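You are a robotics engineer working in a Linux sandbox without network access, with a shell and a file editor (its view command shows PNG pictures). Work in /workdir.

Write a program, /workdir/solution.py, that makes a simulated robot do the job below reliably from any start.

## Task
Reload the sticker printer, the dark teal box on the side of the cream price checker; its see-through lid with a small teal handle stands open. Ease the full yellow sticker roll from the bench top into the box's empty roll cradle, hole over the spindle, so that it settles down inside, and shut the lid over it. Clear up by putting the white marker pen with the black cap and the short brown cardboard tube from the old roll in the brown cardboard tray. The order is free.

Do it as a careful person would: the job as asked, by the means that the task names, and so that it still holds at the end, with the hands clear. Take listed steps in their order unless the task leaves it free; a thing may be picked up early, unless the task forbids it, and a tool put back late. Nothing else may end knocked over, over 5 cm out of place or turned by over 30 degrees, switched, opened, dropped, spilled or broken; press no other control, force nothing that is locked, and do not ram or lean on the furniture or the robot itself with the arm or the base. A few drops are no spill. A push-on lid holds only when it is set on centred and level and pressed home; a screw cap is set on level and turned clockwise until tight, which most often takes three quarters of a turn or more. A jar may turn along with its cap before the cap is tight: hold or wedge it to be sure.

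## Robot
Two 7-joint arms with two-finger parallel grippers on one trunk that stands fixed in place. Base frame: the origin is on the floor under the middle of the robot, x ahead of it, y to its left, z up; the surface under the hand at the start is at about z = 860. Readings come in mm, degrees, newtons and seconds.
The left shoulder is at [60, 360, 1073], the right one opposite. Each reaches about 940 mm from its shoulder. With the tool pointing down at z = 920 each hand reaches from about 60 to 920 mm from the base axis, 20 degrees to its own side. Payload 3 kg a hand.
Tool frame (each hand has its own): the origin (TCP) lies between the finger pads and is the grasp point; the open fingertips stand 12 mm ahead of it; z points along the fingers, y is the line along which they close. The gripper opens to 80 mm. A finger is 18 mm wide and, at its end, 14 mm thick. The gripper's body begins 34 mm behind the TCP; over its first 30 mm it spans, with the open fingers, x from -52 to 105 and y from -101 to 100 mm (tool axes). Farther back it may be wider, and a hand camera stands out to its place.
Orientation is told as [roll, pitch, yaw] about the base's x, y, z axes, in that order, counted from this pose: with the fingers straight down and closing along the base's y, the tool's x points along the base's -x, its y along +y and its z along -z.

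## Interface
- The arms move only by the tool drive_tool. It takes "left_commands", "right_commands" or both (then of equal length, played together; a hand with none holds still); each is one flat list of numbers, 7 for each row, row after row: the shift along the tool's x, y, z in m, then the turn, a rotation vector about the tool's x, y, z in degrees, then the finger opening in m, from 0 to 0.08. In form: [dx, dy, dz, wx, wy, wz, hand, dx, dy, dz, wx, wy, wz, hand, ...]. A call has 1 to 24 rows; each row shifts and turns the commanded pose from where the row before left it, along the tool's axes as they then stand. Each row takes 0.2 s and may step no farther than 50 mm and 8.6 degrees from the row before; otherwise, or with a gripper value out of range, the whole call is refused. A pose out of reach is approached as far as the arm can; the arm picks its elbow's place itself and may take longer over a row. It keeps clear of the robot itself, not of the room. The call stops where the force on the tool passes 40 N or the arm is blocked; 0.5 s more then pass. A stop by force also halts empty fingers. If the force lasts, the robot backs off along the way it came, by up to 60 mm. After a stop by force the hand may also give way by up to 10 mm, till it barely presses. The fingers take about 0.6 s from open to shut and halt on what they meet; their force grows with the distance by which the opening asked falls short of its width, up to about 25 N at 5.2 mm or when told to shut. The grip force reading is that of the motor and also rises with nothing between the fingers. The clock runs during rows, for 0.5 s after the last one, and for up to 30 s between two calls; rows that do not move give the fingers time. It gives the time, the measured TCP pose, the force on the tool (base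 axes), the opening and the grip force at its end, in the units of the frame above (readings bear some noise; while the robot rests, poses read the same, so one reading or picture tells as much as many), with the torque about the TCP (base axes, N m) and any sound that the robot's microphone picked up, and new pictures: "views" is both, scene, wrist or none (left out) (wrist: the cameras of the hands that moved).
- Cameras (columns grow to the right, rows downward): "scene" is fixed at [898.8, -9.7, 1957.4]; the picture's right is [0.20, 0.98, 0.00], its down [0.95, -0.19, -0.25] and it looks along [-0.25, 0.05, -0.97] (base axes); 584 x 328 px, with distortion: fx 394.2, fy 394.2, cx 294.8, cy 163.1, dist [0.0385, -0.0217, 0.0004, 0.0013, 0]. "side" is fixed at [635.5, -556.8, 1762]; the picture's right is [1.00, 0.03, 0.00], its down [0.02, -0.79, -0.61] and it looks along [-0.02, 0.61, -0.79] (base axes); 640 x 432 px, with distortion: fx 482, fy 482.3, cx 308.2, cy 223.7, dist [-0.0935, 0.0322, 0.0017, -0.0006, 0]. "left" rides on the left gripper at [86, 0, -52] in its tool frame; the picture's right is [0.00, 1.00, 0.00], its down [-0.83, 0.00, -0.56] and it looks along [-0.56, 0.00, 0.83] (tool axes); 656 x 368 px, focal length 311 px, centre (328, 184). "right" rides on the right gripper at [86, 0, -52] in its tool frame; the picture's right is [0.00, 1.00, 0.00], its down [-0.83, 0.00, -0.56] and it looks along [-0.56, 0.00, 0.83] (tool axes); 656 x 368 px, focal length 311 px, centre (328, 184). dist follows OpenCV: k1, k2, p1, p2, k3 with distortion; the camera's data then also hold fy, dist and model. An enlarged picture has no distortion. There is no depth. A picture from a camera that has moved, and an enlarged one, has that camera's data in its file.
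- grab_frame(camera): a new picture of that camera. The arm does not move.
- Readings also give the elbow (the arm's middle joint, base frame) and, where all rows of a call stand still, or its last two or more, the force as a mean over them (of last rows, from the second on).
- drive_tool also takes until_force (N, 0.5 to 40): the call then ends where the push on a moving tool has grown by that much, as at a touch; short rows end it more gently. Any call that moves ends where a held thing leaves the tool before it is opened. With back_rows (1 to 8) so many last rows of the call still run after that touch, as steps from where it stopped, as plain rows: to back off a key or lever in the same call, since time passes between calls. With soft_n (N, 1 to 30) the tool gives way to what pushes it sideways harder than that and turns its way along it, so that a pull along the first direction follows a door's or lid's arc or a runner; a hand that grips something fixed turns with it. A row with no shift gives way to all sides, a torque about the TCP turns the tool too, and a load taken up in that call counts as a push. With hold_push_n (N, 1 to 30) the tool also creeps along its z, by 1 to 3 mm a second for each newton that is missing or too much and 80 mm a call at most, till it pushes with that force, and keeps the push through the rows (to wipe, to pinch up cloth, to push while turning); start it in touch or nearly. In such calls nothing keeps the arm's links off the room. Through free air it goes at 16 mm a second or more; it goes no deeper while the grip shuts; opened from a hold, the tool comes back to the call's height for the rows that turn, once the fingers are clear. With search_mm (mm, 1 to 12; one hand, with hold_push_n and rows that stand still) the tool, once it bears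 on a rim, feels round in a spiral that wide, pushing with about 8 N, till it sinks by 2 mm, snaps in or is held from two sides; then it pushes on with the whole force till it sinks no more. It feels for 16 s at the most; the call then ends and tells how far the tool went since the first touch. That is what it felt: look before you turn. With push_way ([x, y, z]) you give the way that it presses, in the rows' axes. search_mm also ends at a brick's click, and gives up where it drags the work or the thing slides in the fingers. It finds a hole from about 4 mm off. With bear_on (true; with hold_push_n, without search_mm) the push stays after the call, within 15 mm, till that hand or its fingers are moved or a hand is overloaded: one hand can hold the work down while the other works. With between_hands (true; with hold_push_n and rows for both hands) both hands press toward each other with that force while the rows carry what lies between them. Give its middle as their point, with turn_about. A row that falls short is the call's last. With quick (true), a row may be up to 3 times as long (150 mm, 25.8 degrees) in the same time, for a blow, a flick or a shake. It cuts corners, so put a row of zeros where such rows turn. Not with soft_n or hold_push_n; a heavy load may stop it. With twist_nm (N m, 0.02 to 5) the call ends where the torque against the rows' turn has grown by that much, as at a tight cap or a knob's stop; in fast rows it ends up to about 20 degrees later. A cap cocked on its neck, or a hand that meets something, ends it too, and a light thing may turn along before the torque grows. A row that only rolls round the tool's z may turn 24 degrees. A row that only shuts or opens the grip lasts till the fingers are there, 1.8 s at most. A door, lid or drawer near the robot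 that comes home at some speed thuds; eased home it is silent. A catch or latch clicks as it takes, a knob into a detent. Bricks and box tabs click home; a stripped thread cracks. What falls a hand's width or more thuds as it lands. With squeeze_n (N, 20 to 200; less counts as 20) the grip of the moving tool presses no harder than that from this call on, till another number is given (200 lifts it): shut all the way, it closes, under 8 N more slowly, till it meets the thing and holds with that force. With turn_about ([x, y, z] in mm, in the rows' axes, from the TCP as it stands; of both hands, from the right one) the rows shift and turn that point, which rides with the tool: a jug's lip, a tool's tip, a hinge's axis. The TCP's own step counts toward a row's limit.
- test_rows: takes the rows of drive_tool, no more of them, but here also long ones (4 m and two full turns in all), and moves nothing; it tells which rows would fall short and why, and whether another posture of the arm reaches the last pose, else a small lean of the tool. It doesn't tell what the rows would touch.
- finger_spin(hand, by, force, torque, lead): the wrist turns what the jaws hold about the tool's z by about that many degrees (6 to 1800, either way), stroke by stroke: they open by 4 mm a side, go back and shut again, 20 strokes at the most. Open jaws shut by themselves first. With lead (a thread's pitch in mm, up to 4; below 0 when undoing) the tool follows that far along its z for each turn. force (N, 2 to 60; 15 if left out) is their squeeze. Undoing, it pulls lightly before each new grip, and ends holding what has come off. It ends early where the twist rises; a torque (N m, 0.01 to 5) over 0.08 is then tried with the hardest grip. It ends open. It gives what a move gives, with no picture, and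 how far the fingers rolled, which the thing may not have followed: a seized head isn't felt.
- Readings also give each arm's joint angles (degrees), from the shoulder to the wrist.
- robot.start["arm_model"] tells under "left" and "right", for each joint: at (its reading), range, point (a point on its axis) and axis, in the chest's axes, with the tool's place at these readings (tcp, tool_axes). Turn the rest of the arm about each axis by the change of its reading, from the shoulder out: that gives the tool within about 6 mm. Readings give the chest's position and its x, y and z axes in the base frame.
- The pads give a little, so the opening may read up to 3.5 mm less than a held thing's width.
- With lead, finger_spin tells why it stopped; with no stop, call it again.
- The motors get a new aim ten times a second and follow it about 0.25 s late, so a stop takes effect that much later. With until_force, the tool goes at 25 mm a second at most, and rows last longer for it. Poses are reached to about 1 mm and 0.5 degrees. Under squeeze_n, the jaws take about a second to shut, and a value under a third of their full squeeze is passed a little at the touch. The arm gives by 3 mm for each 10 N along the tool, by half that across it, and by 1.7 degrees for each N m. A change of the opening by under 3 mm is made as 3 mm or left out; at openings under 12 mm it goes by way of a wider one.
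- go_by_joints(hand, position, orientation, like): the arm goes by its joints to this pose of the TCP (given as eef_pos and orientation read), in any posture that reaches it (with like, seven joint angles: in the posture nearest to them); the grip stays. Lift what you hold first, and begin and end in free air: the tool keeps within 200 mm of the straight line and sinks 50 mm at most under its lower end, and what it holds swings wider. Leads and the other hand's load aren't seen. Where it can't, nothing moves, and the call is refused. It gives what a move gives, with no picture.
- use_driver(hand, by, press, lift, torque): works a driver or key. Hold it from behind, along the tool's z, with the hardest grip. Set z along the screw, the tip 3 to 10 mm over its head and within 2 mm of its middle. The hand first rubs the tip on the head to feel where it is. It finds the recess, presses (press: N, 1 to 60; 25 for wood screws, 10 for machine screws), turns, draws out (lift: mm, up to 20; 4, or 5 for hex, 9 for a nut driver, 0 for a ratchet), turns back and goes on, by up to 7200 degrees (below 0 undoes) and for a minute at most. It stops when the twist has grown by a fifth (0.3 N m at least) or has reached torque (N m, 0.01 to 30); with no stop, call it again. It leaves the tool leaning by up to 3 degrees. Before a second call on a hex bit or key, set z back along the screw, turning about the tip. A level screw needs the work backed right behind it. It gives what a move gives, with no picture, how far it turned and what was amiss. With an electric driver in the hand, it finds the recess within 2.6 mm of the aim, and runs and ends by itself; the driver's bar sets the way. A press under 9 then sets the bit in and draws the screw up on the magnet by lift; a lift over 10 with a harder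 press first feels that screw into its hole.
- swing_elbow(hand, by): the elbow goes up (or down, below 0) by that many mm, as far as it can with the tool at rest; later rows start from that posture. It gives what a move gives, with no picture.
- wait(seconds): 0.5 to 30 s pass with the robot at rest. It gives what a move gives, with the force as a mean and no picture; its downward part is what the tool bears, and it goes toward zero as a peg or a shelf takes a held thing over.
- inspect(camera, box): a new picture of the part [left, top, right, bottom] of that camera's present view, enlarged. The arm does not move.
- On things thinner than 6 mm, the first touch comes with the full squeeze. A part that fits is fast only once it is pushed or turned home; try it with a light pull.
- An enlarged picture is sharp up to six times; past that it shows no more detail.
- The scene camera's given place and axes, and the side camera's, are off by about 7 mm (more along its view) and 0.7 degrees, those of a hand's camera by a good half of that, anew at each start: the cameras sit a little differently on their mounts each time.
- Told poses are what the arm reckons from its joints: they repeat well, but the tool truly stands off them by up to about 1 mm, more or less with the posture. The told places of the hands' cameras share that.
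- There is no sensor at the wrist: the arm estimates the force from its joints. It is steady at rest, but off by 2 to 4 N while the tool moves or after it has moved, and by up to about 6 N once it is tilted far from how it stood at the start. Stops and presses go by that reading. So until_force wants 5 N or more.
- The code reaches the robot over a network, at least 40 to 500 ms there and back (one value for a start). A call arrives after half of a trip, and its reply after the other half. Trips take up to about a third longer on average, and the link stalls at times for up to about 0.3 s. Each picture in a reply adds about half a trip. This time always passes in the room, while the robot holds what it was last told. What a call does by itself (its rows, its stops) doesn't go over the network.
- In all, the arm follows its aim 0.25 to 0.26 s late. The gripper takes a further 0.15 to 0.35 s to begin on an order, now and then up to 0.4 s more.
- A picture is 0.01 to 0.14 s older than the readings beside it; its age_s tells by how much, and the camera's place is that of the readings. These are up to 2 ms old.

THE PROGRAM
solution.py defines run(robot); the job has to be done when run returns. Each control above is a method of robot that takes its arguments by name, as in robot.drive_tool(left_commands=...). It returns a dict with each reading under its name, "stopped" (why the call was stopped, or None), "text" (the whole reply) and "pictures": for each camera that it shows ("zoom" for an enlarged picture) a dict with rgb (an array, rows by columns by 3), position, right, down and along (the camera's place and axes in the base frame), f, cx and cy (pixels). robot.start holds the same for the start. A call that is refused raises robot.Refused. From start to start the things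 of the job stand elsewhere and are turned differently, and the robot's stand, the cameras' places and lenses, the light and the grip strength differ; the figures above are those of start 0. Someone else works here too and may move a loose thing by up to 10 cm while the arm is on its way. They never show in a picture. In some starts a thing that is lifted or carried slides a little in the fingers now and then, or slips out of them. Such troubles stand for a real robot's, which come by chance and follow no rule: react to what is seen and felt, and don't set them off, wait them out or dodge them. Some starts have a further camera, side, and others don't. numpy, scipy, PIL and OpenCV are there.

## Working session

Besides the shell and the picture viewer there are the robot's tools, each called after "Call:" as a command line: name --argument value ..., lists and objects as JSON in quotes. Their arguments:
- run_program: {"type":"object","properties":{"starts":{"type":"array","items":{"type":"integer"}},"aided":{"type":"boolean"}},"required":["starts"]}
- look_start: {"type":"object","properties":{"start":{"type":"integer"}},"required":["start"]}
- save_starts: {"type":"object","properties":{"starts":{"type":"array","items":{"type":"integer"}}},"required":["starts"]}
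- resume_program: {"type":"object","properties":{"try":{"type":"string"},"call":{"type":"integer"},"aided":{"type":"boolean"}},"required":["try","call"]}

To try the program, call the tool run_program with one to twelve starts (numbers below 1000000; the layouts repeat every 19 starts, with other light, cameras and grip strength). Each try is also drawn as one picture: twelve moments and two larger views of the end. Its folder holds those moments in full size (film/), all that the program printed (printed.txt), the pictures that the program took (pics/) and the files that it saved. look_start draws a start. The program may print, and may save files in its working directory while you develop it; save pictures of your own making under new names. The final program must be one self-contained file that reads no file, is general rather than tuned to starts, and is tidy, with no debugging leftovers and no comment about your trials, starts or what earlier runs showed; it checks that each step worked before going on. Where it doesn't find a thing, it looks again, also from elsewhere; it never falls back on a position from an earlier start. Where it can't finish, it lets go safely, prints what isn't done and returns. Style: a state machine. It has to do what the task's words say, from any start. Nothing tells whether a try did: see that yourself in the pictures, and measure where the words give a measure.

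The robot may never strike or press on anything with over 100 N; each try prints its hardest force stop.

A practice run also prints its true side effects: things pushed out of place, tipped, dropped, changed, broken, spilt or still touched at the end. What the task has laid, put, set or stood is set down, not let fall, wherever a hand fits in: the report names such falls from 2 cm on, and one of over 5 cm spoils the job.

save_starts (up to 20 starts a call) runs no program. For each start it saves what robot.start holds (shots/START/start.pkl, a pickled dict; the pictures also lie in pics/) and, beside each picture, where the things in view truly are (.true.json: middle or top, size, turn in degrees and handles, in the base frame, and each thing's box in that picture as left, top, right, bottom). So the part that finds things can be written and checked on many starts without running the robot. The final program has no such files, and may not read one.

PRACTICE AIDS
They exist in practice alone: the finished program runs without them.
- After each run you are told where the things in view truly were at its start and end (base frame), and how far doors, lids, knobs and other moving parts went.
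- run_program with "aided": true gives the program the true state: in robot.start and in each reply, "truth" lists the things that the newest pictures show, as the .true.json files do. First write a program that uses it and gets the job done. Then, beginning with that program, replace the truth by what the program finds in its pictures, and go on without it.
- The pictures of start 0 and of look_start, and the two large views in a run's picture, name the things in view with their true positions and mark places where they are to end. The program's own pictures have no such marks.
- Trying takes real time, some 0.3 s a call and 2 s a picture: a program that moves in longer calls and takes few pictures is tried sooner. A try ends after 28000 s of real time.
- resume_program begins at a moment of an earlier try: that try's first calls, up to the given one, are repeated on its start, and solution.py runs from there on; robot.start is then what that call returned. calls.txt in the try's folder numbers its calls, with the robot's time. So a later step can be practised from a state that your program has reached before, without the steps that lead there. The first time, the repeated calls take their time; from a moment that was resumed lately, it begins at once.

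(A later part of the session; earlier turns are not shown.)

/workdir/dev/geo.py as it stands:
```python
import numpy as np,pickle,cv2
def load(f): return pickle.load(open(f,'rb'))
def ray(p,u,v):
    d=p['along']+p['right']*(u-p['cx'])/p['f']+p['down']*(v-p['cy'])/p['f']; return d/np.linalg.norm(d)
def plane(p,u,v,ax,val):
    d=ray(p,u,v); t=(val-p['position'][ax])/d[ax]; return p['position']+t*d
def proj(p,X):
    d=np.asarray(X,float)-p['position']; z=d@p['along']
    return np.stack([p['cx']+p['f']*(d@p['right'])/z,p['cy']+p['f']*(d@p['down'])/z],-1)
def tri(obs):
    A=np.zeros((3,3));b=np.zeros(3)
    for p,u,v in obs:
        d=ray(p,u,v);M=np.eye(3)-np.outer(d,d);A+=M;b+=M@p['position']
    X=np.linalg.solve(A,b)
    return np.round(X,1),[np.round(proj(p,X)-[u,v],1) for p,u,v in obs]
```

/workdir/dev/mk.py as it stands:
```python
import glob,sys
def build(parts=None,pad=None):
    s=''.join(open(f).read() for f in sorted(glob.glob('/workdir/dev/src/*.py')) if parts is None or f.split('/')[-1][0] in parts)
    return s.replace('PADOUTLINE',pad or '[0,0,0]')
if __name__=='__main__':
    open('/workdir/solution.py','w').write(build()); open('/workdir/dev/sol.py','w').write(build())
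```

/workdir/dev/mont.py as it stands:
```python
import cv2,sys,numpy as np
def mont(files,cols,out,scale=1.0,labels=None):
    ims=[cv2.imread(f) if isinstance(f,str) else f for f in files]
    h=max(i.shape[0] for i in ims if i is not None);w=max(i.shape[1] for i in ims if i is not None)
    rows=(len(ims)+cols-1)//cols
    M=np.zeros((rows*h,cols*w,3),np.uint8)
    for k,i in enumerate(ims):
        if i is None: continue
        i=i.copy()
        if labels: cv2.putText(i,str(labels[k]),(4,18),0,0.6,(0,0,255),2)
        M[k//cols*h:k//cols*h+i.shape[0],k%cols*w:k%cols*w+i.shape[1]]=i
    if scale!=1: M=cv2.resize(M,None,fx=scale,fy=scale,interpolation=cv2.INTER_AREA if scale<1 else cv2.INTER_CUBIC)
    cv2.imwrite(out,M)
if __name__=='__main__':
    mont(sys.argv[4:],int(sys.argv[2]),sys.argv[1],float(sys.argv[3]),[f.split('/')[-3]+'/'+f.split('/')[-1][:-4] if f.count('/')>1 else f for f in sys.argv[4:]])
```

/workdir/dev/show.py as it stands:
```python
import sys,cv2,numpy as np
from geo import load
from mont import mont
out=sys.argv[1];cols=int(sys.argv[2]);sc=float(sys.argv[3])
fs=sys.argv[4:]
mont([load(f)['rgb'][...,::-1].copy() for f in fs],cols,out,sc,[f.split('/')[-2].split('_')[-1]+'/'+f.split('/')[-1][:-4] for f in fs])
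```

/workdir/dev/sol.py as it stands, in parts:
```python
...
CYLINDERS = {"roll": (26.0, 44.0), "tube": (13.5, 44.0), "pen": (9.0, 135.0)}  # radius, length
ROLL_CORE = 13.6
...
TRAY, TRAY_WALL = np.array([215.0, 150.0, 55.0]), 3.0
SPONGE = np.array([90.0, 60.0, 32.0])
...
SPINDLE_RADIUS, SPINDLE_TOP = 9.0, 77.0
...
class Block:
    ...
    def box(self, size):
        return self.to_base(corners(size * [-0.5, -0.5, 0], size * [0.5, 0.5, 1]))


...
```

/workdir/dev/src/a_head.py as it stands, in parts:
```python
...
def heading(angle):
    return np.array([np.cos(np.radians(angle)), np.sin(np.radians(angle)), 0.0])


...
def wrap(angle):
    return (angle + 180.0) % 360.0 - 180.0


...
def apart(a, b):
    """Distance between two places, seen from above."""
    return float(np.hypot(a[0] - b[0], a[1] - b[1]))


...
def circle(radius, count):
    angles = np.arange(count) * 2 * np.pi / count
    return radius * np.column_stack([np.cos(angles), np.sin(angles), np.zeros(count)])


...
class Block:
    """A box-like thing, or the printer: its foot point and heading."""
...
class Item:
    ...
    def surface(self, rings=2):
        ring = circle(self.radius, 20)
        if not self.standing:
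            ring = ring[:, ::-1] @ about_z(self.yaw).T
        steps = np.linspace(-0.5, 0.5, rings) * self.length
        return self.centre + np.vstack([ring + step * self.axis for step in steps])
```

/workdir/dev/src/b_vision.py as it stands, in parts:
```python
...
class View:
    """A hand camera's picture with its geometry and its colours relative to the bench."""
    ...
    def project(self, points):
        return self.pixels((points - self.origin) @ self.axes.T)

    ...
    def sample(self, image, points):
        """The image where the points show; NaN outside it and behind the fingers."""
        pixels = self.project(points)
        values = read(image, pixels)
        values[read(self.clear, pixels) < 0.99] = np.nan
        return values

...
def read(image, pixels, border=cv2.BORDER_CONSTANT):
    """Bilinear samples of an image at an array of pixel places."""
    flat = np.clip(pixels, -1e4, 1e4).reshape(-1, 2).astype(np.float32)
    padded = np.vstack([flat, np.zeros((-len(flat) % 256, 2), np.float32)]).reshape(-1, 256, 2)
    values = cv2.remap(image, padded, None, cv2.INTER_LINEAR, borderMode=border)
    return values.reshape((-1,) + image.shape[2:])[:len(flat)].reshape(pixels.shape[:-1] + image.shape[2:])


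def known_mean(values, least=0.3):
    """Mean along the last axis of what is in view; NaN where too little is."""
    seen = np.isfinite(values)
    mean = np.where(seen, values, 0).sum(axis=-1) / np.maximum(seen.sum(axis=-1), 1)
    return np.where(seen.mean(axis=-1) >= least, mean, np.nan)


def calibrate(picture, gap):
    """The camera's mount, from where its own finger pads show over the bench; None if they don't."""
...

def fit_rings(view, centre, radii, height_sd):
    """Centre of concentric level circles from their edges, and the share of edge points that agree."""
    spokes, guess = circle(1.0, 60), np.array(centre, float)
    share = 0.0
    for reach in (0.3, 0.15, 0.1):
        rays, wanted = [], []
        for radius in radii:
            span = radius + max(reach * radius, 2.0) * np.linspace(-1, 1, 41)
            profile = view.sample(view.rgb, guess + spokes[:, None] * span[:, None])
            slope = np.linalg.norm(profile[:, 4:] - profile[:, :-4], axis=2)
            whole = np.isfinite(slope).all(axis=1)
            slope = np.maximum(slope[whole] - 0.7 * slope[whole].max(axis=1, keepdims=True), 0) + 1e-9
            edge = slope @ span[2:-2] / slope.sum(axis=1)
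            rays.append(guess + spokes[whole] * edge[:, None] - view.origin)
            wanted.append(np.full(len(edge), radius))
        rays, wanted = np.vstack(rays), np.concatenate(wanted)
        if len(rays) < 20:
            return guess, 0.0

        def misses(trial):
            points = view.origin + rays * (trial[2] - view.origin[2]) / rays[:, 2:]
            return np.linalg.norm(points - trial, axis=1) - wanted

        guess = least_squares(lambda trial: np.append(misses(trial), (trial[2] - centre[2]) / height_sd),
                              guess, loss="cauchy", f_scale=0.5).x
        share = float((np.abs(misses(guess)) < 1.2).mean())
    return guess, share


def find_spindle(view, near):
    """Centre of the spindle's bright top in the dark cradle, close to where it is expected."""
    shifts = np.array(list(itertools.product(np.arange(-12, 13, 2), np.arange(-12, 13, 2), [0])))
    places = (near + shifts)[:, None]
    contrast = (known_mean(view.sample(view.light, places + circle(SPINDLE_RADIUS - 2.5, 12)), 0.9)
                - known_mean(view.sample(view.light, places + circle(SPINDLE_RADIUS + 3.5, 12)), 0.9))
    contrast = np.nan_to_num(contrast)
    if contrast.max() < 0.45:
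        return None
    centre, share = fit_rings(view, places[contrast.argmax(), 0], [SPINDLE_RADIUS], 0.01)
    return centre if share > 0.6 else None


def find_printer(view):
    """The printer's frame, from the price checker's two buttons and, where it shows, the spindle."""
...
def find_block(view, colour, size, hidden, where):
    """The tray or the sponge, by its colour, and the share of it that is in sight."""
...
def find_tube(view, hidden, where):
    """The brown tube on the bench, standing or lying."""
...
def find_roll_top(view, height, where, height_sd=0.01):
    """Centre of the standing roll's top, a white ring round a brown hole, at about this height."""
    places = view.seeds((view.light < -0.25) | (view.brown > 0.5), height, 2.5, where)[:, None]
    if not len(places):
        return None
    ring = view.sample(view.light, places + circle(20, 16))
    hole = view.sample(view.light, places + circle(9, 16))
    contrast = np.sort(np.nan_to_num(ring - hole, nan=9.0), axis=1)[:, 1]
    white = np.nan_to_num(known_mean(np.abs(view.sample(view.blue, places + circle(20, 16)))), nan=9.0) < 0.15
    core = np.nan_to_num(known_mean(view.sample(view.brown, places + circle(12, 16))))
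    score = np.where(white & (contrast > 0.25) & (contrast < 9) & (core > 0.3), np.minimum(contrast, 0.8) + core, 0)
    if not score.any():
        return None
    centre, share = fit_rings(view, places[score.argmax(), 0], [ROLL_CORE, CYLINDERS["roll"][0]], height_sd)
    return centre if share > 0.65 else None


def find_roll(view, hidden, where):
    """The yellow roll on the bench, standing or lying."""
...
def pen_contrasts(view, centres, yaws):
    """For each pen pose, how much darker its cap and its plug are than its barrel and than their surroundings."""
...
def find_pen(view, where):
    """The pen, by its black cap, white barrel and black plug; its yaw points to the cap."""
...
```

View /workdir/dev/m1.png

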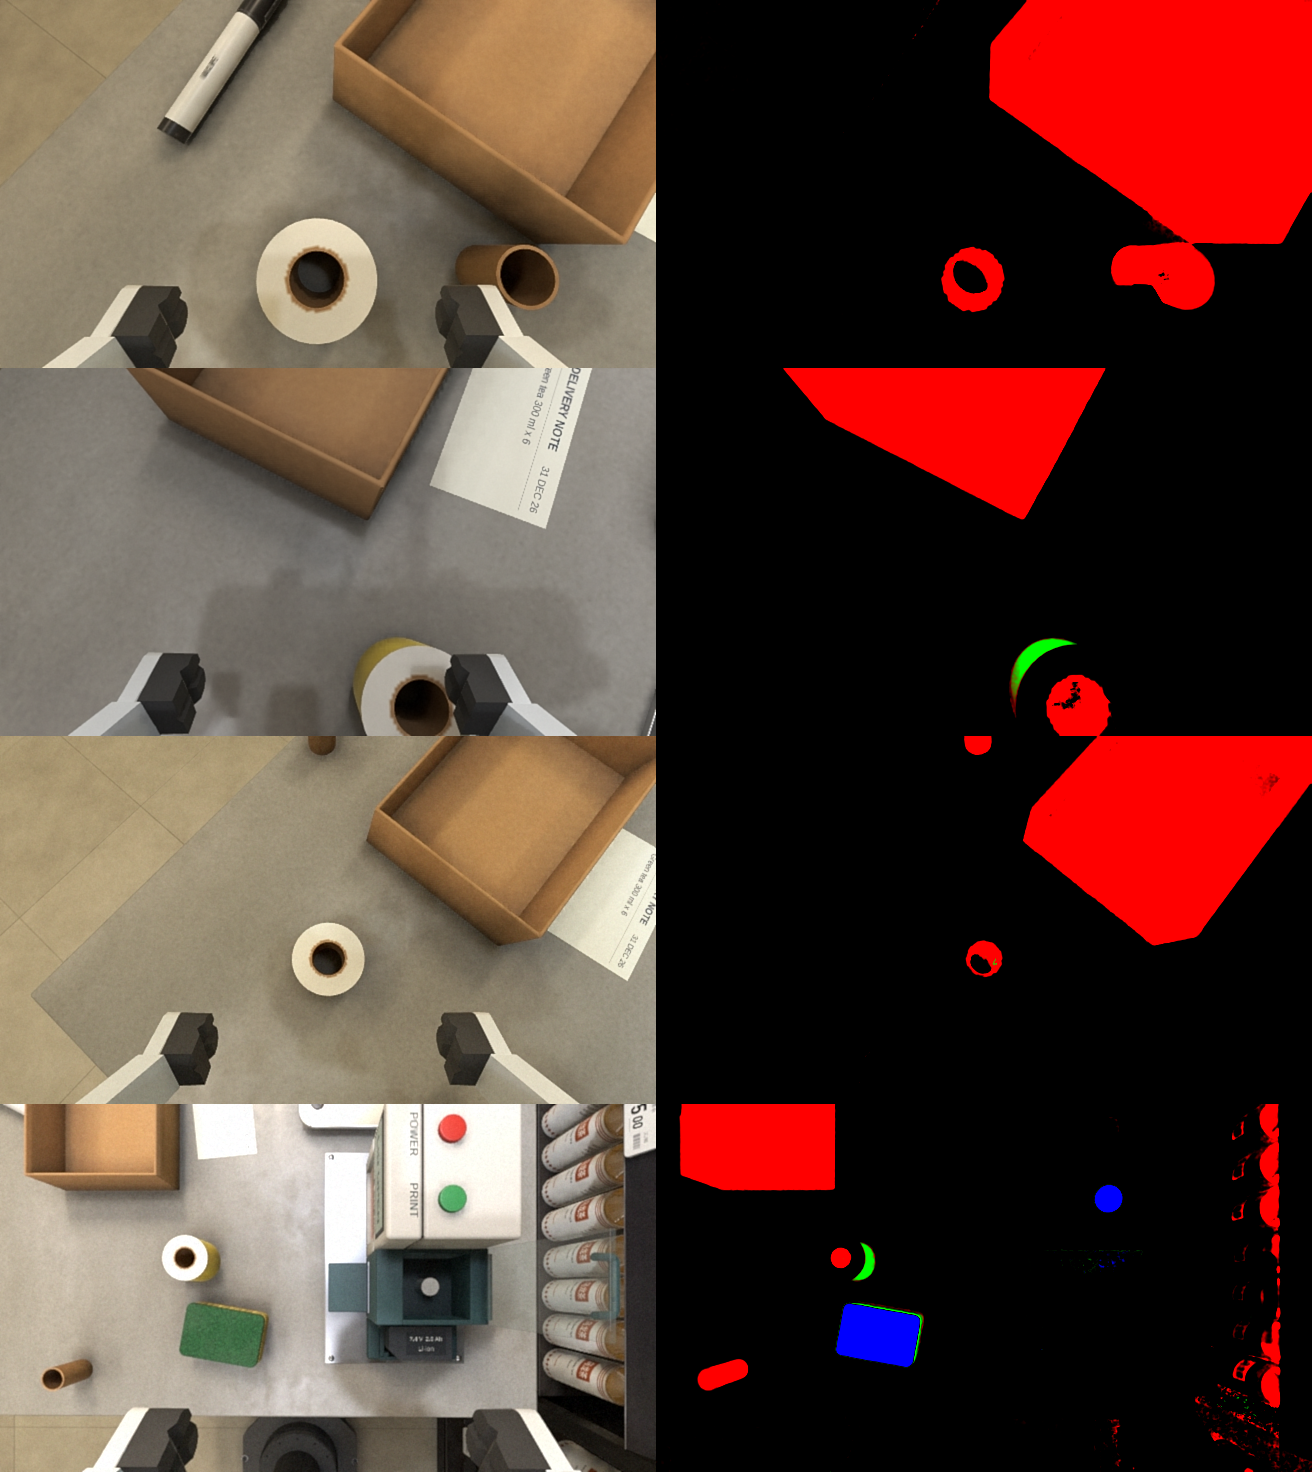

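```bash
cd /workdir/dev; python3 - <<'E'
s=open('src/b_vision.py').read()
old=s[s.index('def fit_rings('):s.index('def find_spindle(')]
new='''def fit_rings(view, centre, edges, height_sd):
    """Centre of concentric level circles, and the share of their edge points that agree with it.

    `edges` holds each circle's radius and +1 or -1 for a bright outside or a bright inside.
    """
    spokes, guess = circle(1.0, 60), np.array(centre, float)
    share = 0.0
    for reach in (0.3, 0.15, 0.1):
        rays, wanted = [], []
        for radius, sign in edges:
            span = radius + max(reach * radius, 2.5) * np.linspace(-1, 1, 41)
            profile = view.sample(view.rgb, guess + spokes[:, None] * span[:, None])[..., 2]
            slope = sign * (profile[:, 4:] - profile[:, :-4])
            whole = np.isfinite(slope).all(axis=1)
            slope = np.maximum(slope[whole] - 0.7 * slope[whole].max(axis=1, keepdims=True), 0) + 1e-9
            edge = slope @ span[2:-2] / slope.sum(axis=1)
            rays.append(guess + spokes[whole] * edge[:, None] - view.origin)
            wanted.append(np.full(len(edge), radius))
        rays, wanted = np.vstack(rays), np.concatenate(wanted)
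        if len(rays) < 20:
            return guess, 0.0

        def misses(trial):
            points = view.origin + rays * (trial[2] - view.origin[2]) / rays[:, 2:]
            return np.linalg.norm(points - trial, axis=1) - wanted

        guess = least_squares(lambda trial: np.append(misses(trial), (trial[2] - centre[2]) / height_sd),
                              guess, loss="cauchy", f_scale=0.5).x
        share = float((np.abs(misses(guess)) < 1.2).mean())
    return guess, share


'''
s=s.replace(old,new)
s=s.replace("[SPINDLE_RADIUS], 0.01)","[(SPINDLE_RADIUS, -1)], 0.01)").replace('[ROLL_CORE, CYLINDERS["roll"][0]], height_sd)','[(ROLL_CORE, 1), (CYLINDERS["roll"][0], -1)], height_sd)')
open('src/b_vision.py','w').write(s)
E
cat > t7.py <<'E'
import mk,sys,time,pickle
exec(mk.build('ab'))
from geo import load
def f(x): return 'None' if x is None else str(np.round(x,1))
for s in (1,2,9,10,12,18):
  for hand,cal,names in(('right','Rr1','R0 R1 Rb1 Rb2 Rr1 Rr2'),('left','L2','L0 L1 L2 Lpen1 Lpen2 Ltube1 Ltube2')):
    p=load(f'../runs/006_start{s}/{cal}.pkl');m=calibrate(p,p['gap'])
    for n in names.split():
        p=load(f'../runs/006_start{s}/{n}.pkl');T=p['truth'];v=View(p,m,80)
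        if s==1 and n=='R0': print({k:{a:b for a,b in T[k].items() if a!='box'} for k in T if any(w in k for w in('pen','tray','core','sponge'))})
        C=lambda k:np.array(T[k].get('centre',T[k].get('top')),float)
        Sp=C('sticker roll bay')
        def inview(X):
            u=v.project(X);return 10<u[0]<646 and 10<u[1]<358
        where=lambda P:(P[...,0]>Sp[0]-190)&(P[...,0]<Sp[0]+420)&(P[...,1]>Sp[1]+100)&(P[...,1]<Sp[1]+600)
        t=time.time();o=f'{s} {n}:'
        pr=find_printer(v)
        if pr: o+=f' printer{f(pr.foot[:2]-Sp[:2])}{pr.yaw:.1f}'
        tk=[k for k in T if 'tray' in k][0]
        tr,sight=find_block(v,v.brown,TRAY,[],where)
        if tr: o+=f' tray{f(tr.foot[:2]-C(tk)[:2])}{wrap(2*(tr.yaw-T[tk].get("turn",0)))/2:.1f}/{sight:.1f}'
        true_tray=Block(np.array([*C(tk)[:2],860]),T[tk].get('turn',0))
        hid=[(tr or true_tray).box(TRAY)]
        sp,sight=find_block(v,v.green,SPONGE,[],where)
        if sp: o+=f' sp{np.round(sp.foot[:2]-Sp[:2])}{sp.yaw:.0f}'
        r=find_roll(v,hid,where)
        if r or inview(C('sticker roll')): o+=' roll'+(f(r and r.centre[:2]-C('sticker roll')[:2]))+('' if r is None or r.standing else 'LYING')
        if r: hid.append(r.surface())
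        r=find_tube(v,hid,where)
        if r or inview(C('empty roll core')): o+=' tube'+(f(r and r.centre[:2]-C('empty roll core')[:2]))+('' if r is None or r.standing else 'LYING')
        r=find_pen(v,where)
        if r or inview(C('marker pen')): o+=' pen'+(f(r and np.append(r.centre[:2]-C('marker pen')[:2],wrap(r.yaw-T['marker pen'].get('turn',0)))))
        print(o,f'{time.time()-t:.1f}s')
E
python3 t7.py
```

```text
{'marker pen': {'name': 'marker pen', 'centre': [830.0, 292.0, 869.0], 'size': [135.0, 20.0, 18.0], 'yaw': 8.0, 'tilt': 0, 'foot_top_z': [860.0, 878.0]}, 'cardboard delivery tray': {'name': 'cardboard delivery tray', 'centre': [950.0, 150.0, 887.0], 'size': [215.0, 150.0, 55.0], 'yaw': 180.0, 'tilt': 0, 'foot_top_z': [860.0, 915.0]}, 'empty roll core': {'name': 'empty roll core', 'centre': [811.0, 95.0, 882.0], 'size': [27.0, 27.0, 44.0], 'yaw': -51.0, 'tilt': 0, 'foot_top_z': [860.0, 904.0]}, 'sponge': {'name': 'sponge', 'centre': [660.0, 10.0, 876.0], 'corners': [[682.0, -40.0, 863.0], [697.0, 49.0, 863.0], [638.0, 59.0, 877.0], [623.0, -29.0, 889.0]], 'top_z': 892.0}}
1 R0: printer[0.7 0.1]-0.0 tray[4.8 0.1]-1.9/0.6 sp[-51. 239.]78 roll[1.9 0.9] tube[10.5  6.1]LYING pen[ 0.1 -2.   4.9] 0.5s
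1 R1: sp[-58. 236.]80 roll[-0.9  1.2] tube[-0.2  1.5] pen[0.4 1.2 6.1] 0.3s
1 Rb1: printer[-0.2  1.2]-0.2 0.1s
1 Rb2: 0.0s
1 Rr1: tray[ 0.7 -1.8]-4.5/0.7 roll[-0.6  0.6] tube[-0.   0.6] pen[-0.   4.5  8. ] 0.3s
1 Rr2: tray[-42.1 -30.7]65.6/0.5 roll[-0.2  0.2] tube[ 41.4 108.2]LYING pen[ 1.6 -1.   2.6] 0.3s
1 L0: printer[-0.3 -3.2]0.5 tray[ 5.6 -4.4]-2.2/1.0 sp[-54. 229.]85 roll[ 0.7 -1.8] tube[ 9.  -1.9]LYING pen[-3.2 -1.6  8.8] 0.5s
1 L1: sp[-58. 233.]80 roll[-0.1  0.6] tube[-0.   0.7] pen[1.3 3.  8.1] 0.3s
1 L2: tray[-0.9 -0.7]0.0/1.0 roll[-0.5 -0.6] tube[-0.6 -0.7] pen[-1.8  2.2  9.2] 0.4s
1 Lpen1: tray[-40.2  -3.2]-2.2/0.5 rollNone tubeNone pen[0.  0.5 7.8] 0.4s
1 Lpen2: roll[ 0.2 -2. ] pen[-0.7  0.3  7.6] 0.3s
1 Ltube1: tray[-11.    1.9]3.0/0.5 roll[-0. -0.] tube[ 0.3 -0.3] pen[0.9 4.3 9.2] 0.5s
1 Ltube2: tray[-30.8  26.5]84.0/0.4 roll[-0.2  0.3] tube[ 0.3 -0.3] pen[ -43.4 -164.3  -51.5] 0.3s
2 R0: printer[-3.2 -0.9]0.3 tray[-2.5 -1.1]1.9/0.7 sp[-57. 236.]83 roll[-3.  -0.3] tube[-2.7  1.3] pen[-4.3 -4.4 87.2] 0.4s
2 R1: printer[0.3 0.8]-0.1 sp[-59. 237.]80 rollNone tube[-0.2  3.1] pen[-199.7 -334.6   11.1] 0.5s
2 Rb1: printer[-0.2 -0.5]0.1 0.1s
2 Rb2: 0.1s
2 Rr1: rollNone tube[-0.4  1.4] 0.4s
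2 Rr2: rollNone tube[-0.7  1.2] pen[-177.7 -104.3   80.2] 0.2s
2 L0: tray[-5.7  0.4]0.8/1.0 sp[-59. 232.]81 rollNone tube[-4.6  1.1] pen[-6.1  1.6 87.4] 0.5s
2 L1: tray[-53.4  -7.4]-17.2/0.7 sp[-56. 231.]82 rollNone tube[2.2 0. ] pen[ 2.2  1.  88.1] 0.4s
2 L2: tray[ 0.9 -0.2]-0.4/1.0 pen[-0.4  1.7 88.5] 0.4s
2 Lpen1: tray[-54.7 -44.2]68.2/0.3 pen[ 0.2 -1.2 88.1] 0.3s
2 Lpen2: pen[-0.5 -3.3 88.1] 0.3s
2 Ltube1: sp[-51. 227.]-5 roll[ 0.4 -1.6] tube[ 0.4 -0.3] pen[-202.7  -85.4   20. ] 0.4s
2 Ltube2: roll[-0.7 -1.6] tube[-0.5 -0. ] pen[-172.  -100.8   80.8] 0.3s
9 R0: tray[-2.   0.7]0.8/0.9 sp[-56. 234.]78 roll[-2.4 -0.4] tube[-2.   1.3] pen[-1.   3.2  6.1] 0.2s
9 R1: printer[-1.3 -0.3]0.2 sp[-60. 233.]80 roll[-0.  -0.7] tube[0.3 0.6] pen[1.5 2.7 7. ] 0.4s
9 Rb1: printer[-1.7 -0.7]0.1 roll[ 69.8 -43.9] 0.1s
9 Rb2: 0.0s
9 Rr1: tray[-2.5 -3.8]-3.0/0.5 roll[-1.2 -0.5] tube[-0.6  1.5] pen[-1.4 -1.7  0.8] 0.3s
9 Rr2: tray[-4.  -8.4]-12.8/0.3 roll[-1.2 -0.7] tube[0.9 9.4]LYING penNone 0.2s
9 L0: tray[-6.2  2.1]1.1/1.0 sp[-57. 230.]81 rollNone tube[-1.4  1.2] pen[-1.   2.1  6.5] 0.4s
9 L1: tray[-53.1   1.6]-1.1/0.7 sp[-60. 231.]79 rollNone tube[-0.9  1.7] pen[0.1 3.1 6.9] 0.5s
9 L2: tray[-0.8  1.2]0.0/1.0 rollNone tube[-11.3   6.3]LYING pen[ 175.2 -365.7   18.1] 0.3s
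9 Lpen1: tray[-30.1 -31.8]-84.4/0.3 rollNone tube[-0.8  1.7] pen[-0.8  2.2  6.1] 0.3s
9 Lpen2: tube[-1.7  2.3] pen[-3.9  2.7  6.1] 0.3s
9 Ltube1: tube[-1.  1.] pen[-0.1  2.5  6.9] 0.4s
9 Ltube2: roll[ 25.6 232. ] tubeNone pen[-1.8  2.2  6.5] 0.2s
10 R0: printer[-4.3  0.8]0.2 tray[-1.9  1.3]0.0/0.7 sp[-55. 238.]75 rollNone tube[-1.6  2.4] pen[ -0.4  -4.1 161.5] 0.4s
10 R1: sp[-57. 236.]81 rollNone tube[0.5 3.4] 0.3s
10 Rb1: printer[-1.1  0.8]0.0 roll[-1.   2.9] 0.1s
10 Rb2: 0.1s
10 Rr1: roll[-0.7  0.7] tube[-5.1 11.5]LYING pen[-168.2 -234.1 -139.2] 0.4s
10 Rr2: tray[-1.6 10. ]11.2/0.3 roll[-0.9  0.2] 0.2s
10 L0: tray[1.6 7. ]-0.8/1.0 sp[-52. 233.]82 rollNone tube[-1.4  5.6] pen[  6.6   7.8 160.5] 0.5s
10 L1: sp[-57. 231.]79 rollNone tube[-0.7  0.6] pen[-389.9 -394.7 -147.6] 0.3s
10 L2: tray[-0.   1.1]0.4/1.0 rollNone pen[  0.4   0.  160. ] 0.3s
10 Lpen1: tray[-1.  -2.3]-4.5/0.5 pen[  1.   -0.7 159.6] 0.3s
10 Lpen2: pen[  2.1  -0.8 160. ] 0.2s
10 Ltube1: tube[-0.  1.] pen[-353.3  -74.3   23.1] 0.3s
10 Ltube2: tube[-0.4  1.5] pen[-349.6  -68.4   18.6] 0.1s
12 R0: printer[-0.4  1.9]0.4 tray[-1.2  6.3]1.5/0.9 sp[-55. 238.]82 rollNone tube[ 0.5 12.5]LYING pen[ 8.  21.2 63.1] 0.5s
12 R1: printer[-0.3 -1.8]0.8 tray[-16.8  24.2]40.5/0.5 sp[-61. 233.]79 rollNone tube[-2. -3.] 0.5s
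12 Rb1: printer[-1.2 -1.1]0.3 0.1s
12 Rb2: 0.0s
12 Rr1: sp[-62. 232.]70 roll[-141.5  153.4] tubeNone pen[-183.  -242.5 -157. ] 0.3s
12 Rr2: roll[-0.1 -0.6] pen[-179.9 -238.6 -149.6] 0.1s
12 L0: tray[-3.5 -0.6]0.4/1.0 sp[-60. 230.]81 rollNone tube[-3.9 -0.7] pen[-6.9 -2.7 61.5] 0.7s
12 L1: tray[-59.1  -6.9]-18.4/0.7 sp[-57. 231.]80 rollNone tube[1.9 0.2] 0.5s
12 L2: tray[-1.8 -1.6]-2.6/1.0 pen[ 0.9  2.  62.4] 0.2s
12 Lpen1: tray[-5.   0.2]-0.4/0.6 pen[-0.3 -0.2 62.6] 0.2s
12 Lpen2: tray[24.1 -1.8]-2.2/0.3 pen[-1.3 -2.7 62.2] 0.3s
12 Ltube1: sp[-38. 226.]-16 tube[ 1.1 -1.1] pen[-384.5 -123.4   28.5] 0.4s
12 Ltube2: tube[-0.1 -1.1] pen[-436.4 -212.2  -72.6] 0.5s
18 R0: printer[-1.  -0.8]0.2 tray[-0.3 -7. ]0.0/0.7 sp[-53. 234.]-96 rollNone tube[-0.8 -7. ] pen[-1.9 -9.1 -9.6] 0.4s
18 R1: printer[-0.3  0.9]0.3 tray[-37.2  -4.1]-0.4/0.6 sp[-58. 236.]80 rollNone pen[-382.5 -359.8   10.8] 0.4s
18 Rb1: printer[ 0.4 -0.1]-0.2 roll[ 107.6 -130.9] 0.1s
18 Rb2: 0.0s
18 Rr1: tray[  2.1 -14.1]-13.1/0.7 roll[ 0.3 -0.7] tube[-13.9 -15.2]LYING pen[-225.2 -140.1  177. ] 0.2s
18 Rr2: tray[-13.6 -23.1]-49.1/0.4 roll[ 0.7 -0.2] tube[ -34.1 -246.3]LYING pen[-217.5 -133.4 -168.4] 0.2s
18 L0: tray[ 7.  -0.7]0.4/1.0 sp[-52. 230.]79 roll[ 0.5 -0.8] tube[1.8 0.4] pen[ 4.4  2.5 -7. ] 0.4s
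18 L1: tray[-53.3  -2.2]1.1/0.7 sp[-58. 229.]81 roll[-0.4 -1.9] tube[ 0.4 -1.5] 0.4s
18 L2: tray[-1.6 -1.3]0.8/1.0 roll[162.8 125.4] tubeNone pen[-0.3  1.2 -6.5] 0.3s
18 Lpen1: tray[23.  -9.9]7.9/0.5 tube[-1.3 -0.8] pen[ 0.1  0.9 -6.5] 0.3s
18 Lpen2: pen[-4.5  1.1 -6.9] 0.3s
18 Ltube1: tray[-32.7  -3.8]-3.0/0.5 tube[ 0.4 -1.3] pen[-98.8 -27.   85. ] 0.2s
18 Ltube2: tube[ 0.7 -1.3] pen[-100.4  -25.8   89.9] 0.2s
```

```bash
cd /workdir/dev; cat > t8.py <<'E'
import mk,sys,time,pickle
exec(mk.build('ab'))
from geo import load
np.set_printoptions(linewidth=200,suppress=True)
G=[];B=[]
for s in (1,2,9,10,12,18):
  for hand,cal,names in(('right','Rr1','R0 R1 Rr1 Rr2'),('left','L2','L0 L1 L2 Lpen1 Lpen2 Ltube1 Ltube2')):
    p=load(f'../runs/006_start{s}/{cal}.pkl');m=calibrate(p,p['gap'])
    for n in names.split():
        p=load(f'../runs/006_start{s}/{n}.pkl');T=p['truth'];v=View(p,m,80)
        C=lambda k:np.array(T[k].get('centre',T[k].get('top')),float)
        Sp=C('sticker roll bay')
        where=lambda P:(P[...,0]>Sp[0]-190)&(P[...,0]<Sp[0]+420)&(P[...,1]>Sp[1]+100)&(P[...,1]<Sp[1]+600)
        r=find_pen(v,where)
        if r:
            c=pen_contrasts(v,r.centre[None],np.array([r.yaw]))[0]
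            bar=known_mean(v.sample(v.light,r.centre+np.linspace(-50,10,7)[:,None]*r.axis))
            (G if apart(r.centre,C('marker pen'))<12 else B).append((f'{s}{n}',np.append(c,bar)))
print('barrel-cap barrel-plug around-cap behind-plug barrel-around neck foot | barrel')
A=np.array([g[1] for g in G]);print(len(A));print(np.nanpercentile(A,[0,5,50,100],axis=0).round(2))
for n,c in B: print(n.ljust(9),c.round(2))
E
python3 t8.py; python3 show.py m1.png 3 0.8 ../runs/006_start{1,2,9,10,12,18}/Lpen2.pkl
```

```text
barrel-cap barrel-plug around-cap behind-plug barrel-around neck foot | barrel
39
[[ 0.7   0.59  0.36 -0.14  0.09 -0.03  0.49 -0.01]
 [ 0.89  0.95  0.46 -0.07  0.21 -0.02  0.51  0.12]
 [ 1.36  1.17  0.73  0.56  0.61  0.49  1.29  0.32]
 [ 1.64  1.8   1.08  1.19  1.28  1.47  1.58  0.63]]
1Ltube2   [ 0.89  2.34  0.52  0.63  0.18  0.03  2.88 -0.37]
2R1       [ 0.67  0.95  0.22 -0.03  0.05  0.23  0.96 -0.01]
2Rr2      [ 1.57  0.46  1.03 -0.    0.57  0.66  0.23  0.17]
2Ltube1   [ 0.87  1.06  0.79  0.19  0.01  0.21  1.04 -0.38]
2Ltube2   [ 1.01  2.37  0.88  0.71  0.09  1.41  2.61 -0.44]
9L2       [0.54 0.86 0.36 0.73 0.19 0.27 0.41 0.17]
10Rr1     [ 0.79  0.73  0.9   0.12  0.04  2.1   0.04 -0.02]
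10L1      [ 1.13  0.6   0.27 -0.04  0.02  0.74  0.38  0.11]
10Ltube1  [ 0.99  1.03  0.75  0.22  0.03  0.02  0.98 -0.17]
10Ltube2  [ 0.99  0.89  0.77   nan  0.12  0.25  1.02 -0.14]
12R0      [0.86 0.81 0.66 0.01 0.5  0.65 0.06 0.23]
12Rr1     [ 0.92  0.8   0.94  0.15 -0.02  2.03  0.32  0.  ]
12Rr2     [ 0.69  0.79  0.8   0.16 -0.01  0.01  0.22 -0.08]
12Ltube1  [ 0.63  0.85  0.62  0.08  0.05  0.17  0.27 -0.44]
12Ltube2  [1.37 1.35 0.59 0.2  0.35 0.78 0.67  nan]
18R1      [ 0.76  0.98  0.24 -0.02  0.05  0.28  1.01  0.16]
18Rr1     [ 0.75  0.51  0.91 -0.29 -0.01  1.67  0.24  0.01]
18Rr2     [ 0.77  0.74  0.88  0.24  0.07  0.02  0.33 -0.08]
18Ltube1  [ 0.71  0.41  0.69  0.03 -0.02  1.09  0.24 -0.3 ]
18Ltube2  [ 0.76  0.46  0.77  0.1  -0.01  1.49  0.21 -0.22]
```

View /workdir/dev/m1.png

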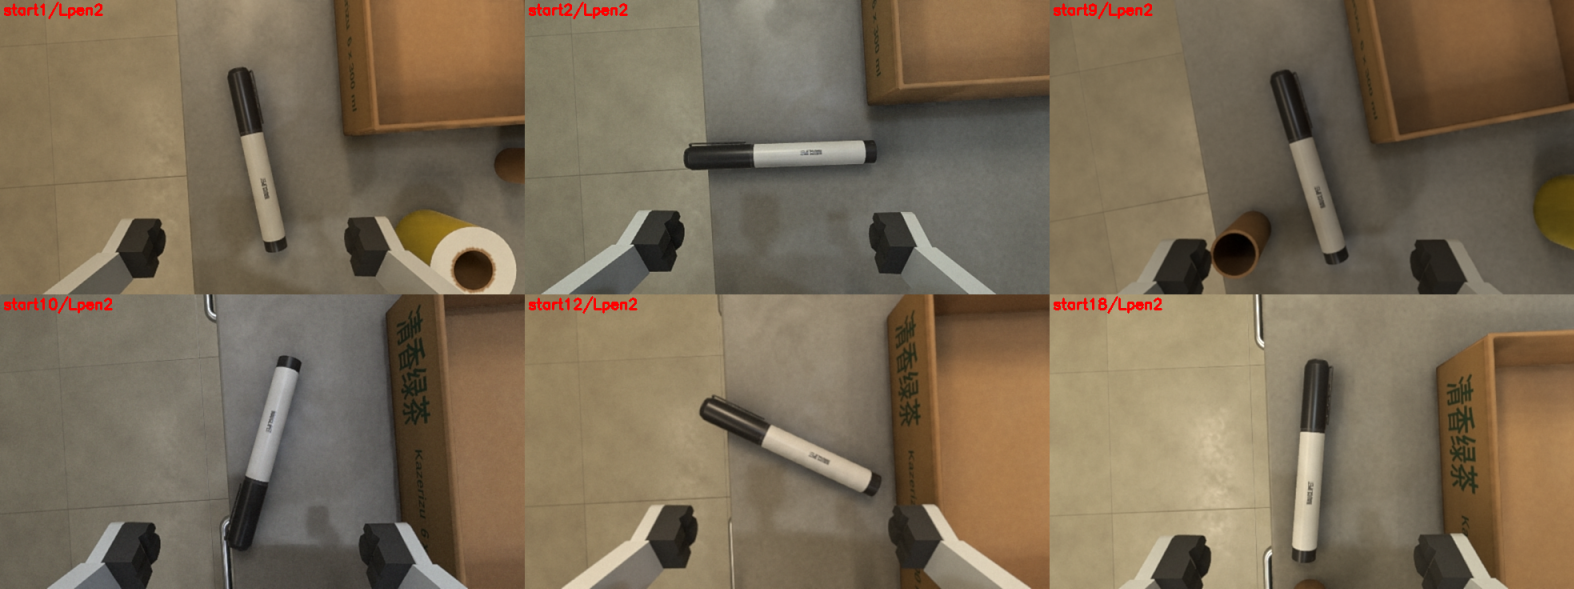

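```bash
cd /workdir/dev; cat > t9.py <<'E'
import mk,sys,time,pickle
exec(mk.build('ab'))
from geo import load
np.set_printoptions(linewidth=220,suppress=True)
ims=[];P=[];Q=[]
for s in (1,2,9,10,12,18):
    p=load(f'../runs/006_start{s}/L2.pkl');m=calibrate(p,p['gap'])
    for n in ('Lpen1','Lpen2'):
        p=load(f'../runs/006_start{s}/{n}.pkl');T=p['truth']['marker pen'];v=View(p,m,80)
        r=find_pen(v,lambda P:np.linalg.norm(P[...,:2]-T['centre'][:2],axis=-1)<100)
        yaw=T['yaw']+180*(abs(wrap(r.yaw-T['yaw']))>90)
        a,b=np.meshgrid(np.arange(-80,80.1,.5),np.arange(-20,20.1,.5))
        X=np.array(T['centre'])+a[...,None]*heading(yaw)+b[...,None]*heading(yaw+90)+[0,0,3]
        L=v.sample(v.light,X);P.append(L[36:45].mean(0));Q.append(L[:,60:160].mean(1))
        ims.append((np.nan_to_num(np.exp(L*.6))*150).clip(0,255).astype(np.uint8)[...,None].repeat(3,2))
P=np.nanmean(P,0);print(np.c_[a[0],P][16:56:3].T.round(1));print(np.c_[a[0],P][185:215:2].T.round(1));print(np.c_[a[0],P][280:310:2].T.round(1));print(np.c_[b[:,0],np.nanmean(Q,0)][12:70:2].T.round(1))
from mont import mont
mont(ims,4,'m1.png',1)
E
python3 t9.py
```

```text
[[-72.  -70.5 -69.  -67.5 -66.  -64.5 -63.  -61.5 -60.  -58.5 -57.  -55.5 -54.  -52.5]
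 [ -0.4  -0.5  -0.8  -1.   -1.   -1.   -0.9  -0.1   0.3   0.3   0.3   0.3   0.3   0.3]]
[[12.5 13.5 14.5 15.5 16.5 17.5 18.5 19.5 20.5 21.5 22.5 23.5 24.5 25.5 26.5]
 [ 0.3  0.3  0.3  0.3  0.3  0.3  0.2 -0.2 -0.6 -0.7 -0.8 -0.8 -0.8 -0.8 -0.8]]
[[60.  61.  62.  63.  64.  65.  66.  67.  68.  69.  70.  71.  72.  73.  74. ]
 [-0.9 -0.9 -0.9 -0.9 -0.9 -0.9 -0.9 -1.1 -1.1 -0.8 -0.4 -0.2 -0.2 -0.2 -0.1]]
[[-14.  -13.  -12.  -11.  -10.   -9.   -8.   -7.   -6.   -5.   -4.   -3.   -2.   -1.    0.    1.    2.    3.    4.    5.    6.    7.    8.    9.   10.   11.   12.   13.   14. ]
 [ -0.3  -0.3  -0.4  -0.4  -0.4  -0.4  -0.2  -0.    0.1   0.2   0.2   0.2   0.2   0.2   0.2   0.2   0.3   0.3   0.2   0.2   0.2   0.1   0.   -0.2  -0.3  -0.4  -0.4  -0.4  -0.4]]
```

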